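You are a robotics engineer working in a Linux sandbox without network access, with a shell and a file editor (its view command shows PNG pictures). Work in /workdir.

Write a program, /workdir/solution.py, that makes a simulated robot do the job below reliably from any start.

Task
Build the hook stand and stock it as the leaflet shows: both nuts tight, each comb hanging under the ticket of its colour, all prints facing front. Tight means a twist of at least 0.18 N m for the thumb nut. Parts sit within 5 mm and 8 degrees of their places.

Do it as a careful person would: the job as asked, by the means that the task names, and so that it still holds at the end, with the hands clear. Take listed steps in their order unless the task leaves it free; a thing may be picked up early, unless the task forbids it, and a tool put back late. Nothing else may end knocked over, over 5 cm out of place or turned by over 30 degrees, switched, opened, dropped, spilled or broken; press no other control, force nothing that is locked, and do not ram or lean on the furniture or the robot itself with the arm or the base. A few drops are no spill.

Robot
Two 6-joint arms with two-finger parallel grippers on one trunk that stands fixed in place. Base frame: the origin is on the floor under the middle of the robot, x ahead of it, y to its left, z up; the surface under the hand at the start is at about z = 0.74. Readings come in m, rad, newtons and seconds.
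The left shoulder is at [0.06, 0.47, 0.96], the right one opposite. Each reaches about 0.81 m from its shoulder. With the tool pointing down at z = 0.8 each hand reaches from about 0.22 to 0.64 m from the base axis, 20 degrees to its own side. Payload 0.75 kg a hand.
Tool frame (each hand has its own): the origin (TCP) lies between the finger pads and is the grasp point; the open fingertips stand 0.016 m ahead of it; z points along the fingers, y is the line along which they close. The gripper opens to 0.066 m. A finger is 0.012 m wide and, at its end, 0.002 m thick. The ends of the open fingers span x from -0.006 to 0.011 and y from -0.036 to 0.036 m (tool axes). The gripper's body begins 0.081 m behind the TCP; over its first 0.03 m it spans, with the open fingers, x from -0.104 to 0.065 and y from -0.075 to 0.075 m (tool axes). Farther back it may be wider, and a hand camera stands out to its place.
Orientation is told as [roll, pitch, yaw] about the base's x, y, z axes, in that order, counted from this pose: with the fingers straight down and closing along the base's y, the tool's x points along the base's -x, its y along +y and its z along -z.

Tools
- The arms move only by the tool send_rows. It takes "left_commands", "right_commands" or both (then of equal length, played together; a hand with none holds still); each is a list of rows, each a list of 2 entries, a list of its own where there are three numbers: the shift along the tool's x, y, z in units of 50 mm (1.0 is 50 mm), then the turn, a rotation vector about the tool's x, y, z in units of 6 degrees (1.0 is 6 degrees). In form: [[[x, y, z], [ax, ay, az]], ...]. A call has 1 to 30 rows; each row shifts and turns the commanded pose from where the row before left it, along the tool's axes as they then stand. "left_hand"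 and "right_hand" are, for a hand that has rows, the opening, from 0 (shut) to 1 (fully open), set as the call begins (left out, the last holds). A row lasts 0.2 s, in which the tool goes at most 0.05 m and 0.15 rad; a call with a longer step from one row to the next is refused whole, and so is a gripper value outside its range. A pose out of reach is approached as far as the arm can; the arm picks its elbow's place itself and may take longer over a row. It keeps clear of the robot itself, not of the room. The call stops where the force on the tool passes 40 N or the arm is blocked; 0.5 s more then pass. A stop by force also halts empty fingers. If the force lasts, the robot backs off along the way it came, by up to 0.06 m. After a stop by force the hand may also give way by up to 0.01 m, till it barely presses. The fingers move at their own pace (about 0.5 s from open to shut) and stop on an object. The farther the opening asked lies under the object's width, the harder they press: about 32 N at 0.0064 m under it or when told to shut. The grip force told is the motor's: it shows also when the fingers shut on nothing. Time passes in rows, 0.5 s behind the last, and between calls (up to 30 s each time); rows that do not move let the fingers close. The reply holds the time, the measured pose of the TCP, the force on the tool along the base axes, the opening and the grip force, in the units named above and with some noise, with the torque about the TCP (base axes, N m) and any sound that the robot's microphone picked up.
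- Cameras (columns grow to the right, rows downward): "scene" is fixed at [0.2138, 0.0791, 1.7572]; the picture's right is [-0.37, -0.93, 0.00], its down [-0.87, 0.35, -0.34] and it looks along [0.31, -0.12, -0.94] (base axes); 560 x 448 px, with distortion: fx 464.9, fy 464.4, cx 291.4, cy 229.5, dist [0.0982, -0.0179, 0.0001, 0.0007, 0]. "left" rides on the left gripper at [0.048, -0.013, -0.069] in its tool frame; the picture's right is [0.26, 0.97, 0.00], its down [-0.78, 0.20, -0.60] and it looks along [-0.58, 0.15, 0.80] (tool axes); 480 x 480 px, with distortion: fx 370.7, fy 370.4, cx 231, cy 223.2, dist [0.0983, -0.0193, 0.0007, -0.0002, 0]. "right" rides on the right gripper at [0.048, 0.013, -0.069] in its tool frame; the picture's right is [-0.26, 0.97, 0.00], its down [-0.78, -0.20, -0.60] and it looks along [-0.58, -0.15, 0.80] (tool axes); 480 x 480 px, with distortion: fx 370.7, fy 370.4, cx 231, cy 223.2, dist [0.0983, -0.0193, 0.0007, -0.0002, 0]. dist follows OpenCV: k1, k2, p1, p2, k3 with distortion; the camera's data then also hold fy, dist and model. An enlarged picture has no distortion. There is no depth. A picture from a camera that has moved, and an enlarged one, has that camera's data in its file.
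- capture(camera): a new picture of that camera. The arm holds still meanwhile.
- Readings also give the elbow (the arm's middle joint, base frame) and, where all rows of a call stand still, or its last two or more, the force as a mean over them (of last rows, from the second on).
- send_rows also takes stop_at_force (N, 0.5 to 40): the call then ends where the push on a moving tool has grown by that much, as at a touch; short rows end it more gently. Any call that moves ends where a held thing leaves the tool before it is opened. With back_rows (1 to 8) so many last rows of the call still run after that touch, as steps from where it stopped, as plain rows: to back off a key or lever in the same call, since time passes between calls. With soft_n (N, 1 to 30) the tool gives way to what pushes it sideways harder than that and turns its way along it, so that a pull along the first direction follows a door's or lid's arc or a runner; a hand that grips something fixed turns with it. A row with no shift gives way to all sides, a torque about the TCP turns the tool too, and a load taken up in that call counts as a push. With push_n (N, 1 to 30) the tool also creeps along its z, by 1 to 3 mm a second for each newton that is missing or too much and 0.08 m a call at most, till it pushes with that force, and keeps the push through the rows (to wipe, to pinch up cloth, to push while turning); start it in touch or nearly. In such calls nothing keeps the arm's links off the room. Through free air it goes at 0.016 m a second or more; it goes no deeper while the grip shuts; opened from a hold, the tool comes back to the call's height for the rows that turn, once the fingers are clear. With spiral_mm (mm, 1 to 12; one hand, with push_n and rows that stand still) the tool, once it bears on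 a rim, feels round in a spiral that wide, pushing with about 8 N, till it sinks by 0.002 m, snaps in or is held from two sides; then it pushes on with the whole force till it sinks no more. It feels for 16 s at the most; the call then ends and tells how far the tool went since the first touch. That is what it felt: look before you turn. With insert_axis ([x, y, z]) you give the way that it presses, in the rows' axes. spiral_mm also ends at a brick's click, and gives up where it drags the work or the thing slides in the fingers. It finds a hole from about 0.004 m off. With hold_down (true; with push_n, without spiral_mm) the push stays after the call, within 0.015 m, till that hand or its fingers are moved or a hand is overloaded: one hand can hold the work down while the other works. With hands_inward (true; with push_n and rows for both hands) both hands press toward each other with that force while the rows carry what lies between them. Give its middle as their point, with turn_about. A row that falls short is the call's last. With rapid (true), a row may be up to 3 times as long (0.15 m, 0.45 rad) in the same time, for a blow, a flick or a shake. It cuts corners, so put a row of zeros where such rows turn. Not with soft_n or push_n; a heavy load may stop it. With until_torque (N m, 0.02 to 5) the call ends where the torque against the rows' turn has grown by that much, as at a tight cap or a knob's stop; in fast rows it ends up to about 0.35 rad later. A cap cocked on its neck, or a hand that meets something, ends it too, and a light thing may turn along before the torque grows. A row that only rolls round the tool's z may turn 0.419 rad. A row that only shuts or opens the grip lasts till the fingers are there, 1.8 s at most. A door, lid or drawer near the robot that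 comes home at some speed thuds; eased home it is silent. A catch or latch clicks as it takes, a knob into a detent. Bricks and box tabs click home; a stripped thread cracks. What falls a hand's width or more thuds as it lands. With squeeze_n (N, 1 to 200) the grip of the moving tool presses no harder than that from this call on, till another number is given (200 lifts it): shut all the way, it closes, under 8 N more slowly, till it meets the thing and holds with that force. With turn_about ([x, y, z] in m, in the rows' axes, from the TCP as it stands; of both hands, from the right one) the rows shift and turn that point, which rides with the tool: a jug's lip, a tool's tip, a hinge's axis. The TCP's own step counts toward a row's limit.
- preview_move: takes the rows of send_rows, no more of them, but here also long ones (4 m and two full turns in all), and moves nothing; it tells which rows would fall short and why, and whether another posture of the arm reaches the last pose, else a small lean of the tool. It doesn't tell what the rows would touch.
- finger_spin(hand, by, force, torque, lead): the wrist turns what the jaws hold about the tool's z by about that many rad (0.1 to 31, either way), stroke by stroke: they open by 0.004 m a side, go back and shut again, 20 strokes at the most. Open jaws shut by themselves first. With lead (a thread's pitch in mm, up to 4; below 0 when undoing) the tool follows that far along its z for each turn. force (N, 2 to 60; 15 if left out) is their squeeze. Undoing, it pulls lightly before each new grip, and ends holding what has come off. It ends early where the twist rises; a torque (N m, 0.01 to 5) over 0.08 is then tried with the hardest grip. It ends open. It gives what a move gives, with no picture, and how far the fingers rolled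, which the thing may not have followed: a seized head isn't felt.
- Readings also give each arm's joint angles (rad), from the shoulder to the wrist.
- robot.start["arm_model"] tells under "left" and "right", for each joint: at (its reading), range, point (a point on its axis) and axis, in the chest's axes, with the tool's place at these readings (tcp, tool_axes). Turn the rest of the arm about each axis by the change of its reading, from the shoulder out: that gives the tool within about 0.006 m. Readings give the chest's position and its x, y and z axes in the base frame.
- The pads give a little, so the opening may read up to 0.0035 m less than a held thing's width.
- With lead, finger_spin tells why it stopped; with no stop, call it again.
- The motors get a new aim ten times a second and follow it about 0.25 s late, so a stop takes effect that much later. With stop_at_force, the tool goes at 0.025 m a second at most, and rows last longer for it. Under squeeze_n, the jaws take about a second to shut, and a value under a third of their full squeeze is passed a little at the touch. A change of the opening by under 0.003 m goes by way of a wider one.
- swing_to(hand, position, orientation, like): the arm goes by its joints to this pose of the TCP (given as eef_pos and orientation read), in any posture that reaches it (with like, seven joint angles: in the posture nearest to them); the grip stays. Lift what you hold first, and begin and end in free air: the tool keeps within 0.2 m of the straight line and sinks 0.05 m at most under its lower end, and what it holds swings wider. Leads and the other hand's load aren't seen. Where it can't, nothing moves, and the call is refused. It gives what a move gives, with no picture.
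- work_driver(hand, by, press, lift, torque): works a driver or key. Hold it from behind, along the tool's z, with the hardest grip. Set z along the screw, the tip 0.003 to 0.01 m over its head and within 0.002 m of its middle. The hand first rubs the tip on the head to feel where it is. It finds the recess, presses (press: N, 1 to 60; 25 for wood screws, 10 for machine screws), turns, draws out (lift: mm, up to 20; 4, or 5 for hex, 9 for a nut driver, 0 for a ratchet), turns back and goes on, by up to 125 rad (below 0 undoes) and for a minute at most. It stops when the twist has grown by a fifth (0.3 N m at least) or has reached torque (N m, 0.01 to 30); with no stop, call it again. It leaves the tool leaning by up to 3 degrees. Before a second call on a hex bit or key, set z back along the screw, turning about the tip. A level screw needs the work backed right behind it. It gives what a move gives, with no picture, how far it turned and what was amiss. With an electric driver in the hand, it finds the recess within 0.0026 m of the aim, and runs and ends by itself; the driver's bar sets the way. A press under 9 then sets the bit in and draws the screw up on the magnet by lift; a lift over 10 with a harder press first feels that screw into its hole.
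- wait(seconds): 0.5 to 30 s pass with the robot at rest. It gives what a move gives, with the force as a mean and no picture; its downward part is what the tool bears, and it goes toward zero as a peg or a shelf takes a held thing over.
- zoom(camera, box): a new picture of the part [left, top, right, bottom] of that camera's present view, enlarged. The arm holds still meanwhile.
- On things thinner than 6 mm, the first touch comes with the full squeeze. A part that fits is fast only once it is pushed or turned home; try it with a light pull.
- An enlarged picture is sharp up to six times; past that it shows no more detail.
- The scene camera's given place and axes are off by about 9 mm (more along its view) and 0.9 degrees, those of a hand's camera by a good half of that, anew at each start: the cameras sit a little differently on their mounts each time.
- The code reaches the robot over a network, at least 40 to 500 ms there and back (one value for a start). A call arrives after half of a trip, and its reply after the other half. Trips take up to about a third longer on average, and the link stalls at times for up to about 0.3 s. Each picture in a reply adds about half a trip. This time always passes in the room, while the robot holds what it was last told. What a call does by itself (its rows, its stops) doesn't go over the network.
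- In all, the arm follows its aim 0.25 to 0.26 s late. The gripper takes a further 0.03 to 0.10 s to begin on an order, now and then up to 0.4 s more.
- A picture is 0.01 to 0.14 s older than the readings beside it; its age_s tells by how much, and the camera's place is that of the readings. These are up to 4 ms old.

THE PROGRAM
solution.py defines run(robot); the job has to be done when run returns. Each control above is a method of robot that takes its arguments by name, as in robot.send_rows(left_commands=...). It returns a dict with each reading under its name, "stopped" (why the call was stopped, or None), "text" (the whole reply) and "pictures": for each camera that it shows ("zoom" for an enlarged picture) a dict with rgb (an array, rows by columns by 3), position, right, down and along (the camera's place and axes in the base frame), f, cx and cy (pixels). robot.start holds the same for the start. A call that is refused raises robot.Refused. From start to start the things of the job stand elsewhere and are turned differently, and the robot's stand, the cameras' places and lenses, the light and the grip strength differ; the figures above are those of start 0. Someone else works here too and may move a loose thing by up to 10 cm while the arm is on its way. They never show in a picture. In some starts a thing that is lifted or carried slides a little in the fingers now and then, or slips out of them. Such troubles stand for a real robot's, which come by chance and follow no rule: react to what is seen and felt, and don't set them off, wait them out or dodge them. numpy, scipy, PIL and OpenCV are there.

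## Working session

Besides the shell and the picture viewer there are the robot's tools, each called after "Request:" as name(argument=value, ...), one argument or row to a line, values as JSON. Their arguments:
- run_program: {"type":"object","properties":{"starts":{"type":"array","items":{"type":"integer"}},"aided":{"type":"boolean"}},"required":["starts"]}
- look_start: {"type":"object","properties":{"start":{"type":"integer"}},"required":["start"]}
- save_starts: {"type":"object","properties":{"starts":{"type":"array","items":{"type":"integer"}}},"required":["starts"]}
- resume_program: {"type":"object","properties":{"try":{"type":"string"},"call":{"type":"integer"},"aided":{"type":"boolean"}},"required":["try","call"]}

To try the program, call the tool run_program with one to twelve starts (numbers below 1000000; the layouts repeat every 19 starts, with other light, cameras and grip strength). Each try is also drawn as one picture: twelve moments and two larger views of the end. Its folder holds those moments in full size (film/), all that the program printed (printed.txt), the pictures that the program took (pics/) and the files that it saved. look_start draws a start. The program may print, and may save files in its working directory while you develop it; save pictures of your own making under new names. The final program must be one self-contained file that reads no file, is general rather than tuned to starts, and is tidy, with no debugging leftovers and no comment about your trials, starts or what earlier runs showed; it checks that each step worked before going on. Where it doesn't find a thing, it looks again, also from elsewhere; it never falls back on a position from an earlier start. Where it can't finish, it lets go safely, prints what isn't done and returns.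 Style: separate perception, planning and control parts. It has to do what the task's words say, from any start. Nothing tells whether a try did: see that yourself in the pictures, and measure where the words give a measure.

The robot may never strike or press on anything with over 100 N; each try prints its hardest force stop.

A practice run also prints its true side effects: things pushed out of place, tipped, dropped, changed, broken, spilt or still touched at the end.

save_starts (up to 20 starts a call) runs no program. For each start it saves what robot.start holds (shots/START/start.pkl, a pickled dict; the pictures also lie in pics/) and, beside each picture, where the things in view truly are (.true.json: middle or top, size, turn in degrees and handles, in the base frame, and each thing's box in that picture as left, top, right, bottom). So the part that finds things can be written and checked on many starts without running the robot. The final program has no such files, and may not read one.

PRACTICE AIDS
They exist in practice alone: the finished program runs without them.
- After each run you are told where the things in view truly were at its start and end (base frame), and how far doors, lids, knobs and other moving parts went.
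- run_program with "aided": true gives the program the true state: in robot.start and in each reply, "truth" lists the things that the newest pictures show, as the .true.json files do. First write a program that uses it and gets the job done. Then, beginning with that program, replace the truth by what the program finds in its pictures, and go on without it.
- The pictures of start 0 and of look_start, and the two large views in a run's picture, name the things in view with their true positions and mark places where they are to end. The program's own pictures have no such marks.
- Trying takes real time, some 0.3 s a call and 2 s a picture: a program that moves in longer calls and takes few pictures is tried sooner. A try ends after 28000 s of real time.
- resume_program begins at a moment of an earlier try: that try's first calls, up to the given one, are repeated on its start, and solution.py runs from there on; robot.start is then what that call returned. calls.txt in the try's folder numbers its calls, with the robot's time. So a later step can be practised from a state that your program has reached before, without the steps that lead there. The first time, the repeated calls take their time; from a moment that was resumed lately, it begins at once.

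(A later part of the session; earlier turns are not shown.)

```bash
cd /workdir && wc -l src/*.py && cat src/g_skills.py
```

```text
   267 src/a_geometry.py
   395 src/b_parts.py
   469 src/c_vision.py
   322 src/d_eyes.py
   542 src/e_plan.py
   320 src/f_arm.py
   357 src/g_skills.py
   248 src/h_job.py
  2920 total


# ======================================================================================
# Control: taking parts and putting them in
# ======================================================================================

class Hands:
    """Carries out the planner's moves, looking before and after each touch."""
    STROKE, TWIST = 2.7, 0.28

    def __init__(self, world, arms, eyes, planner):
        self.world, self.arms, self.eyes, self.planner = world, arms, eyes, planner

    def go(self, arm, goal, width=None, first=True):
        """Takes an arm to a posture. The other arm makes way if it has to; a tight way is the last resort."""
        planner, widest, other = self.planner, max(arm.width, width or 0), self.planner.other(arm)
        idle = first and not other.held and not other.opening and not self.parked(other)
        crowded = idle and planner.posture(arm, goal, widest).clearance(Blocks.of(other.body), 30 * MM) < 25 * MM
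        path = None if crowded else planner.path(arm, goal, widest, 20 * MM)
        if path is None and idle:
            self.go(other, planner.parking(other), first=False)
            path = planner.path(arm, goal, widest, 20 * MM)
        path = path or planner.path(arm, goal, widest, 8 * MM) or planner.path(arm, goal, widest, 0.0)
        if path is None:
            raise Trouble(f"there is no free way for the {arm.side} arm")
        for joints in path:
            arm.follow([joints], 0.7 if arm.held else 1.0, width)

    def travel(self, arm, T, width=None):
        self.go(arm, arm.calibration.joints_for(T), width)

    def parked(self, arm):
        return np.abs(arm.joints - self.planner.parking(arm)).max() < 0.1

    def park(self, arms):
        for arm in arms:
            if not self.parked(arm):
                self.go(arm, self.planner.parking(arm))

    def approach(self, arm, part, grasp, opening):
        """Brings the open fingers round a part."""
        planned = part.world
        self.travel(arm, planned @ grasp @ back(STANDOFF), max(LOOK_WIDTH, opening))
        for distances in ((24 * MM, 14 * MM), (8 * MM, 3 * MM, 0.0)):
            views = [self.eyes.capture(arm)]
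            if not part.place.depth:
                views += self.eyes.zooms(None, [apply(part.world @ grasp, PINCH)], 0.2)
            if not (self.eyes.sight(views, part) or arm.opening or self.eyes.colours_place(views, part)):
                raise Missing(part)
            shift, turn = gap_between(planned @ grasp, part.world @ grasp)
            if shift > 10 * MM or turn > 12 * DEG:
                raise Moved(f"the {part.name} lies otherwise than thought")
            if not arm.opening:
                arm.opening = opening
                arm.follow(arm.line(part.world @ grasp @ back(STANDOFF - 8 * MM)), 0.5, opening)
            arm.creep(part.world @ grasp @ back(distance) for distance in distances)
        for _ in range(2):
            if np.linalg.norm(apply(arm.hand.world, PINCH) - apply(part.world @ grasp, PINCH)) > 1.8 * MM:
                arm.step_to(part.world @ grasp)

    def grip(self, move):
        arm, part = move.arm, move.part
        self.approach(arm, part, move.grasp, move.openings[0])
        arm.shut()
        if not self.has_hold(move) or arm.width > move.width + 3.5 * MM:
            raise Trouble(f"the fingers did not close on the {part.name} as they should")

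    @staticmethod
    def has_hold(move):
        return move.arm.width > max(move.width - 5 * MM, 0.6 * MM)

    def slide(self, moves, way):
        """Draws the base through these poses; the hands aim ahead of it by as much as it takes to move it."""
        base = self.world.base
        for move in moves:
            self.grip(move)
        holds = {move.arm: inv(base.world) @ move.arm.hand.world for move in moves}
        ahead, limit = np.zeros(6), doubt((35, 35, 0), (0, 0, 10)).sizes
        for T in [*way[1:], *[way[-1]] * 4]:
            free = steer({arm: twisted(T, ahead) @ hold for arm, hold in holds.items()})
            self.world.lay(base, self.held_base(holds))
            error = twist_between(base.world, T)
            if not free or np.linalg.norm(error[:3]) > 35 * MM or self.near(base.world, way[-1], 0.4):
                break
            ahead = np.clip(ahead + 0.6 * error, -limit, limit)
        steer({arm: arm.hand.world for arm in holds})
        for move in moves:
            self.withdraw(move.arm)

    @staticmethod
    def near(T, goal, scale=1.0):
        shift, turn = gap_between(T, goal)
        return shift < 12 * MM * scale and turn < 3 * DEG * scale

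    @staticmethod
    def held_base(holds):
        """The level pose of the base that agrees best with the hands that hold it."""
        own = np.array([hold[:3, 3] + side * Y for hold in holds.values() for side in (-0.01, 0.01)])
        seen = np.array([apply(arm.hand.world @ inv(hold), points)
                         for (arm, hold), points in zip(holds.items(), own.reshape(-1, 2, 3))]).reshape(-1, 3)
        own, seen = (points[:, :2] @ [1, 1j] for points in (own, seen))
        turn = np.angle(np.vdot(own - own.mean(), seen - seen.mean()))
        origin = seen.mean() - own.mean() * np.exp(1j * turn)
        return pose((origin.real, origin.imag, TABLE_HEIGHT), about_z(turn))

    def pick(self, move):
        arm, part = move.arm, move.part
        self.grip(move)
        arm.dock = move.source.turned(part.local)
        self.take_hold(arm, part, move.grasp)
        self.undock(arm)

    def undock(self, arm):
        """Draws a held part out along the way of its place; off a wire it goes in short steps."""
        part, place, hand = arm.held, arm.dock, arm.hand.world
        now = max(place.progress(part), 0)
        if place.play > 1:
            self.glide(arm, part, place, [*np.arange(now + 3.4 * MM, place.depth + 8 * MM, 8 * MM), place.length])
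        else:
            lifts = [shifted(hand, place.offset(s) - place.offset(now)) for s in place.marks[place.marks > now]]
            arm.follow(arm.line(*lifts), 0.25)
        arm.dock = arm.opening = None

    @staticmethod
    def take_hold(arm, part, grasp):
        """Notes that a part is held: the pads have centred it and turned it square to themselves."""
        part.attach(arm.hand)
        part.place, part.seated, arm.held = None, False, part
        error = twist_between(pose(PINCH), part.local @ grasp @ pose(PINCH)) * [1, 0, 1, 0, 1, 0]
        part.local = twisted(pose(PINCH), error) @ inv(grasp @ pose(PINCH))

    @staticmethod
    def withdraw(arm):
        opening, arm.opening = arm.opening, None
        arm.set_width(opening)
        arm.follow(arm.line(arm.hand.world @ back(STANDOFF)), 0.35)

    def watch(self, arm, part, place, wide):
        """Measures a held part against a place with all three cameras."""
        eyes, watcher = self.eyes, self.planner.other(arm)
        tips = (apply(part.world, part.tips) + apply(place.pose(place.depth), part.tips)) / 2
        views = eyes.zooms(None, tips, eyes.FIELD) + eyes.zooms(watcher, tips, eyes.FIELD)
        views += [eyes.capture(watcher)] if wide else []
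        views += [eyes.capture(arm)]
        if not eyes.sight(views, part, None if place.parent is self.world.table else place.parent):
            raise Missing(part)

    @staticmethod
    def offsets(part, place):
        """How far each tip of a held part lies beside the way."""
        return apply(part.world, part.tips) - apply(place.pose(place.progress(part)), part.tips)

    def glide(self, arm, part, place, distances):
        """Steps along the way; a small error is only partly taken out, lest the sticky joints hunt."""
        point = apply(part.local, part.tips.mean(0))
        lean = min(0.5 * DEG, 0.5 * MM / (np.ptp(part.tips, axis=0).max() / 2 + 1e-6))

        def aim(distance):
            error = self.offsets(part, place).mean(0)
            return shifted(place.pose(distance), 0.2 * error * (np.linalg.norm(error) < 1.5 * MM)) @ inv(part.local)

        arm.creep(map(aim, distances), point, lean)

    def line_up(self, arm, part, place):
        """Brings a held part to just before the mouth of a place."""
        for attempt in range(4):
            steps = place.depth + np.array([30, 20, 13, 8.5, 5.5, 3.5]) * MM
            self.glide(arm, part, place, steps[steps < place.progress(part) - MM])
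            if not attempt:
                self.watch(arm, part, place, False)
            for left in (3, 2, 1, 0):
                error, distance = np.linalg.norm(self.offsets(part, place), axis=1).max(), place.progress(part)
                if error < (0.8 + 0.25 * attempt) * MM * place.play:
                    return
                if left and distance > place.depth + 0.8 * MM:
                    self.glide(arm, part, place, [max(distance - MM, place.depth + 0.3 * MM)])
            self.glide(arm, part, place, [place.depth + 14 * MM])
        raise Trouble(f"the {part.name} could not be lined up")

    def push_home(self, arm, part, place):
        """Goes on along the way till the part is home or stuck, and eases off; gives the distance that is left."""
        stalls, lag = 0, arm.lag
        for _ in range(30):
            before = place.progress(part)
            inside = place.depth - before
            step = 3 * MM * (1 + stalls) if inside < 5 * MM or stalls else np.clip(before - MM, 3 * MM, 9 * MM)
            if place.play > 1:
                self.glide(arm, part, place, [max(before - step, 2.4 * MM)])
            elif inside < 1.5 * MM:
                self.glide(arm, part, place, [before - step])
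            else:
                arm.step_to(shifted(arm.hand.world, place.offset(before - step) - place.offset(before)))
            after = place.progress(part)
            if place.play > 1 and after < 4.4 * MM and np.linalg.norm(self.offsets(part, place)) < 1.6 * MM:
                return 0.0
            stalls = stalls + 1 if before - after < MM else 0
            lag = lag if stalls else arm.lag
            if stalls >= (1 if after < 1.5 * MM else 2 if part.kind == "nut" else 3) or after < -1.5 * MM:
                break
        if stalls:
            arm.ease(lag)
        return place.progress(part)

    def probe(self, arm, nut, place):
        """A nut has hardly any lead-in, so it is tried with light touches farther and farther round the stud."""
        for k in range(1, 8):
            aside = place.turned(shifted(place.seat, about_z(2.4 * k) @ X * 0.75 * MM * k ** 0.5))
            self.glide(arm, nut, aside, place.depth + np.array([5, 3.5, 2.5]) * MM)
            if self.push_home(arm, nut, aside) < place.depth - 2 * MM:
                return True
        return False

    def insert(self, arm, part, place):
        watcher, tried = self.planner.other(arm), None
        enough = place.depth - 2 * MM if part.kind == "nut" else 3 * MM * max(place.play - 0.5, 1)
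        for attempt in range(4):
            if attempt % 2 == 0:
                lookout = self.planner.lookout(watcher, part, place, tried)
                if lookout is not None:
                    self.travel(watcher, lookout, watcher.FULL_WIDTH)
                tried = watcher.hand.world
            self.watch(arm, part, place, True)
            self.line_up(arm, part, place)
            if self.push_home(arm, part, place) < enough or (part.kind == "nut" and self.probe(arm, part, place)):
                return
            self.watch(arm, part, place, False)
            if place.progress(part) < enough:
                return
            self.glide(arm, part, place, np.arange(place.progress(part), place.depth + 14 * MM, 7 * MM)[1:])
        raise Trouble(f"the {part.name} does not go in")

    def set_down(self, arm, part, place):
        views = [self.eyes.capture(arm)] + self.eyes.close_up(part)
        if not self.eyes.sight(views, part):
            raise Missing(part)
        self.glide(arm, part, place, [12 * MM, 6 * MM])
        self.push_home(arm, part, place)

    def start_thread(self, arm, nut, place):
        self.park([self.planner.other(arm)])
        arm.roll(self.STROKE, 0.25, until_torque=0.15)
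        self.world.put(nut, place, place.pose(place.progress(nut)))
        arm.held = arm.dock = None

    def regrip(self, move, angle, squeeze):
        """Opens the fingers round a nut, turns the wrist back to an angle and shuts them on the stud's axis."""
        arm, nut = move.arm, move.part
        arm.set_width(arm.opening)
        arm.roll(angle)
        aim = nut.world @ at(yaw=wrap(yaw_of(arm.hand.world @ inv(move.grasp)) - yaw_of(nut.world)) / DEG) @ move.grasp
        for _ in range(2):
            if np.linalg.norm((aim - arm.hand.world)[:3, 3] * [1, 1, 0.6]) > 1.8 * MM:
                arm.step_to(aim, PINCH * UP, 1.5 * DEG)
        arm.shut(squeeze)
        if arm.width < move.width - 6 * MM:
            raise Missing(nut)

    def tighten(self, move, least_turns):
        """Spins a nut down with light, long strokes of the wrist, and pulls it tight with a slow one."""
        arm, nut, spun = move.arm, move.part, 0.0
        for _ in range(14):
            self.regrip(move, -self.STROKE, 12)
            binds = arm.roll(self.STROKE, 0.3, until_torque=0.1)
            turns = (arm.joints[5] + self.STROKE) / (2 * np.pi)
            spun += turns
            nut.world = nut.place.pose(max(nut.place.progress(nut) - turns * PITCH * MM, MM))
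            if binds:
                self.regrip(move, np.clip(arm.joints[5], -2.0, 1.2), 200)
                if arm.roll(arm.command[5] + 1.1, 0.04, until_torque=self.TWIST):
                    break
        else:
            raise Trouble("the nut does not get tight")
        if spun < least_turns:
            raise Trouble("the nut binds before it is down")
        nut.world, nut.seated = nut.place.pose(), True
        self.withdraw(arm)

    @staticmethod
    def righting(arm, sign, hand, beyond):
        """Poses in which the front finger pushes a sign that leans in its slot upright, and so far beyond.

        The hand leans over more as it goes, so that its body comes no nearer to the combs.
        """
        slot = sign.place.pose()
        tip = PINCH + np.array([0, -np.sign(hand[:3, 1] @ slot[:3, 0]) * arm.opening / 2, 5 * MM])
        goal = apply(slot, np.array([beyond - 2 * MM, apply(inv(slot) @ hand, tip)[1], 28 * MM]))
        twist = np.concatenate([goal - apply(hand, tip), -10 * DEG * slot[:3, 1]])
        return [twisted(hand @ pose(tip), twist * share) @ pose(-tip) for share in (0.3, 0.6, 0.85, 1.0)]

    def release(self, arm):
        """Lets a held part go in the place where it is docked; one that went in aslant is nudged till it drops."""
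        part, place, held_at, hand, opening = arm.held, arm.dock, arm.held.world, arm.hand.world, arm.opening
        if place.depth:
            self.world.put(part, place.rest or place)
        else:
            self.world.lay(part, shifted(place.pose(), self.offsets(part, place).mean(0)))
        arm.held = arm.dock = None
        for attempt in range(3 if place.rest else 1):
            if place.rest:
                arm.opening = opening
                arm.set_width(opening)
                way = self.righting(arm, part, hand, (2 + 3 * attempt) * MM)
                arm.creep([way[0] @ back(distance * MM) for distance in (30, 18, 8) if attempt] + way)
            self.withdraw(arm)
            if self.check(arm, part, held_at):
                break

    def check(self, arm, part, held_at):
        """Looks at a part that was just let go, and tells whether it sits well."""
        eyes, points = self.eyes, apply(part.world, np.vstack([part.shape.middle, part.tips]))
        views = eyes.zooms(None, points, eyes.FIELD) + [eyes.capture(arm)]
        views += eyes.zooms(self.planner.other(arm), points, eyes.FIELD) if part.place.depth else []
        if not eyes.sight(views, part, or_at=held_at):
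            raise Missing(part)
        part.seated = part.place.holds(part)
        return part.seated

    def deliver(self, move):
        arm, part, place = move.arm, move.part, move.place
        self.travel(arm, place.pose(place.length) @ inv(part.local))
        arm.dock, arm.opening = place, move.openings[1]
        if not place.depth:
            self.set_down(arm, part, place)
        else:
            self.insert(arm, part, place)
        if part.kind == "nut" and place.depth:
            self.start_thread(arm, part, place)
            self.tighten(move, 0.7 * THREAD_TURNS)
        else:
            self.release(arm)

    def carry(self, move):
        """Takes a part to a place. A nut that is on its stud already is eased by a stroke and screwed down again."""
        arm, part = move.arm, move.part
        if part.kind == "nut" and part.place.depth:
            self.approach(arm, part, move.grasp, move.openings[0])
            self.regrip(move, self.STROKE, 200)
            arm.roll(-self.STROKE, 0.15)
            self.tighten(move, 0.0)
        else:
            self.pick(move)
            self.deliver(move)

    def disengage(self, move):
        """After a mishap, gets the hands clear of the places; a part that is caught in one is left there."""
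        for arm in self.arms:
            part = arm.held
            if part and not self.has_hold(move):
                self.world.lose(part)
                arm.held = arm.dock = None
                arm.opening = None if arm.opening is None else arm.width
            elif part and arm.dock and arm.dock.progress(part) < max(arm.dock.depth - 3 * MM, 3 * MM):
                self.release(arm)
            elif part and arm.dock:
                self.undock(arm)
            if not arm.held and arm.opening:
                self.withdraw(arm)
```

```bash
cd /workdir && cat src/h_job.py
```

```text
# ======================================================================================
# The job
# ======================================================================================

class Job:
    """Goes through the leaflet's steps. After a mishap it frees the hands, looks round and carries on from there."""
    MOST_STEPS, MOST_MISHAPS_IN_A_ROW, MOST_LOADED_SLIDES = 130, 9, 4

    def __init__(self, robot):
        self.world, self.arms = World(), [Arm(robot, side) for side in ("left", "right")]
        self.eyes = Eyes(robot, self.world, self.arms)
        self.planner = Planner(self.world, self.arms, self.eyes)
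        self.hands = Hands(self.world, self.arms, self.eyes, self.planner)
        self.mishaps = Trouble, robot.Refused
        self.move, self.doubted, self.in_a_row = None, set(), 0
        self.surveyed, self.uncalibrated, self.looked, self.inspected = False, list(self.arms), False, False
        self.loaded_slides = 0

    def survey(self):
        world, eyes = self.world, self.eyes
        for arm in self.arms:
            arm.follow([self.planner.parking(arm)], width=arm.FULL_WIDTH)
        views = eyes.find_kit()
        eyes.check_holders(views)
        for part in world.parts:
            if not part.parent and eyes.locate(views, part) < eyes.SURE:
                self.doubted.add(part)
        self.surveyed = True

    def calibrate(self, arm):
        looks = []
        for T in self.planner.inspections(arm):
            self.hands.travel(arm, T, arm.FULL_WIDTH)
            looks.append((self.eyes.capture(arm), arm.joints))
        seen = self.eyes.calibrate(arm, looks)
        self.hands.park([arm])
        if not seen:
            raise Trouble(f"the {arm.side} hand's camera does not see the kit")
        self.uncalibrated.remove(arm)

    def follow_base(self):
        """Finds where the base stands now; the arms make way for the scene camera only as far as they must."""
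        free = [arm for arm in self.arms if not arm.held]
        for arms, least in (([], self.eyes.SURE), (free, self.eyes.SURE), (self.arms, self.eyes.SEEN)):
            self.hands.park(arms)
            if self.eyes.follow_base(least):
                return
        raise Missing(self.world.base)

    def look_round(self):
        """Checks the base, the loose parts and the doubted ones with the hands away, and looks for what is lost."""
        world, eyes = self.world, self.eyes
        if world.base.parent:
            self.follow_base()
        self.hands.park(self.arms)
        if world.base in self.doubted and not world.load(world.base):
            world.lose(world.base)
        views, unsure = eyes.overview(), []
        for part in world.known():
            if not part.place.depth and part is not world.base and eyes.absent(eyes.close_up(part), part):
                world.lose(part)
            elif part.place.depth and part in self.doubted and not part.tight:
                unsure += [part] * (eyes.absent(views, part) or (world.on_stand(part) and not part.seated))
        self.review(unsure)
        lost = [part for part in world.parts if not part.parent]
        for part in lost:
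            if eyes.locate(views, part) < eyes.SURE:
                self.look_closer(part)
                views = eyes.overview()
        self.review([part for part in lost if world.on_stand(part)])
        self.doubted, self.looked = set(), True

    def review(self, parts):
        """Looks with all cameras at how parts sit in their places, and at what they carry.

        A part that is not seen there is lost, unless what rests on it is still in place.
        """
        world, eyes, lookers, views = self.world, self.eyes, [], []
        parts = set(parts)
        for part in world.parts:
            parts.update(world.burden(part) if part in parts else ())
        parts = [part for part in world.parts if part in parts and not part.tight]
        if not parts:
            return
        points = [apply(part.world, part.shape.middle) for part in parts]
        for arm in self.arms:
            if (T := self.planner.vantage(arm, parts)) is not None:
                self.hands.travel(arm, T, arm.FULL_WIDTH)
                lookers.append(arm)
        for arm in lookers:
            views += [eyes.capture(arm)] + eyes.zooms(arm, points, 0.2)
        views += eyes.zooms(None, points, 0.2)
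        seen = eyes.measure(views, parts[::-1]).seen
        for part in parts[::-1]:
            if world.burden(part):
                part.seated = True
            elif seen[part] < eyes.SEEN and not eyes.sight(views, part):
                world.lose(part)
            else:
                part.seated = part.place.holds(part, 1.25 if part.seated else 1.0)
        self.hands.park(self.arms)

    def look_closer(self, part):
        """Looks for a part with the hands' cameras: first where it may have been glimpsed, then all over."""
        world, eyes = self.world, self.eyes
        glimpse = part.parent and part.place.turned(part.local)
        for arm, point in self.planner.rounds(glimpse and apply(part.world, part.shape.middle)):
            T = self.planner.overlook(arm, point)
            if T is not None:
                self.hands.travel(arm, T, arm.FULL_WIDTH)
                view = eyes.capture(arm)
                world.lose(part)
                eyes.measure([view])
                if eyes.search([view], part) > eyes.SURE:
                    break
                world.lose(part)
        if glimpse and not part.parent:
            world.put(part, glimpse)
        self.hands.park(self.arms)

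    def base_astray(self):
        """Whether the base has to be slid; once it carries parts, only if it is far off, and not over and over."""
        base, goal = self.world.base, self.planner.base_goal()
        if not self.world.load(base):
            return not self.hands.near(base.world, goal)
        return not self.hands.near(base.world, goal, 3.0) and self.loaded_slides < self.MOST_LOADED_SLIDES

    def move_base(self):
        world, planner, eyes = self.world, self.planner, self.eyes
        if not self.looked:
            return self.look_round()
        self.loaded_slides += bool(world.load(world.base))
        if move := planner.clearing(planner.base_way()):
            return self.carry(move)
        moves, way = planner.slide(planner.base_way())
        self.move = moves[0]
        self.hands.slide(moves, way)
        views = eyes.zooms(None, [world.base.world[:3, 3]], 0.45) + [eyes.capture(move.arm) for move in moves]
        if eyes.measure(views, [world.base], 3.0).seen[world.base] < eyes.SEEN:
            raise Missing(world.base)

    def carry(self, move):
        self.move = move
        self.hands.carry(move)
        self.looked = self.inspected = False

    def open_places(self):
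        """The leaflet's places that are not yet properly filled, in order, each with the parts that may fill it."""
        world = self.world
        for kind in world.STEPS[1:]:
            places = world.targets(kind)[::-1 if kind in ("upright", "ticket") else 1]
            homes = [place and world.home(place, kind) for place in places]
            for i, place in enumerate(places):
                if not homes[i]:
                    sitting = [place and world.sitting(place, kind) for place in places]
                    taken = sitting if kind == "nut" else homes[:i]
                    parts = [part for part in world.of_kind(kind) if part not in taken]
                    parts = [sitting[i]] if sitting[i] else parts
                    yield kind, place, {part: 1.5 * (part in homes) for part in parts
                                        if part.parent and place and part.colour == place.colour}

    def fill(self, kind, place, parts):
        moves = [move._replace(cost=move.cost + extra) for part, extra in parts.items()
                 if (move := self.planner.route(part, [place]))]
        if not moves:
            self.doubted.update(parts)
            raise Trouble(f"no {kind} can be brought to its place")
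        self.carry(min(moves, key=lambda move: move.cost))

    def inspect(self):
        """Looks the finished stand over; what no longer sits well has to be done again."""
        self.follow_base()
        self.hands.park(self.arms)
        self.review([part for part in self.world.parts if part.kind in ("hook", "sign")])
        self.inspected = True

    def advance(self):
        """Does the next thing that is to be done; tells whether there was one."""
        world = self.world
        self.hands.disengage(self.move)
        if not self.surveyed:
            self.survey()
        elif self.uncalibrated:
            self.calibrate(self.uncalibrated[0])
        elif self.move and self.move.arm.held:
            self.follow_base()
            self.move = self.planner.unloading(self.move, self.in_a_row < 2)
            self.hands.deliver(self.move)
        elif self.doubted:
            self.look_round()
        elif not world.base.parent:
            raise Missing(world.base)
        elif opening := next(self.open_places(), None):
            if not world.load(world.base) and (move := self.planner.tidying()):
                self.carry(move)
            elif self.base_astray():
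                self.move_base()
            else:
                self.fill(*opening)
            self.in_a_row = 0
        elif not self.inspected:
            self.inspect()
        else:
            return False
        return True

    def note(self, mishap):
        print(f"Mishap: {mishap}.")
        self.in_a_row += 1
        if not isinstance(mishap, Moved):
            self.doubted.update([self.world.base, getattr(mishap, "part", self.world.base)])
            if self.move:
                self.doubted.update(link for link in [self.move.part, *self.move.place.parent.chain()]
                                    if link in self.world.parts)
                self.planner.failed.append(self.move)

    def work(self):
        for _ in range(self.MOST_STEPS):
            try:
                if not self.advance():
                    return
            except self.mishaps as mishap:
                self.note(mishap)
                if self.in_a_row > self.MOST_MISHAPS_IN_A_ROW:
                    return

    def leave(self):
        """Puts down what is still held, takes the hands away and tells what is not done."""
        steps = [lambda: self.hands.disengage(self.move)]
        if self.move and self.move.arm.held:
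            steps.append(lambda: self.move.arm.held and self.hands.deliver(self.planner.unloading(self.move, False)))
        for step in steps + [lambda arm=arm: self.hands.park([arm]) for arm in self.arms]:
            try:
                step()
            except self.mishaps as mishap:
                print(f"Mishap: {mishap}.")
        missing = [kind for kind, _, _ in self.open_places()]
        print("Not in place: " + ", ".join(missing) + "." if missing else "The stand is built and stocked.")


def run(robot):
    job = Job(robot)
    try:
        job.work()
    finally:
        job.leave()
```

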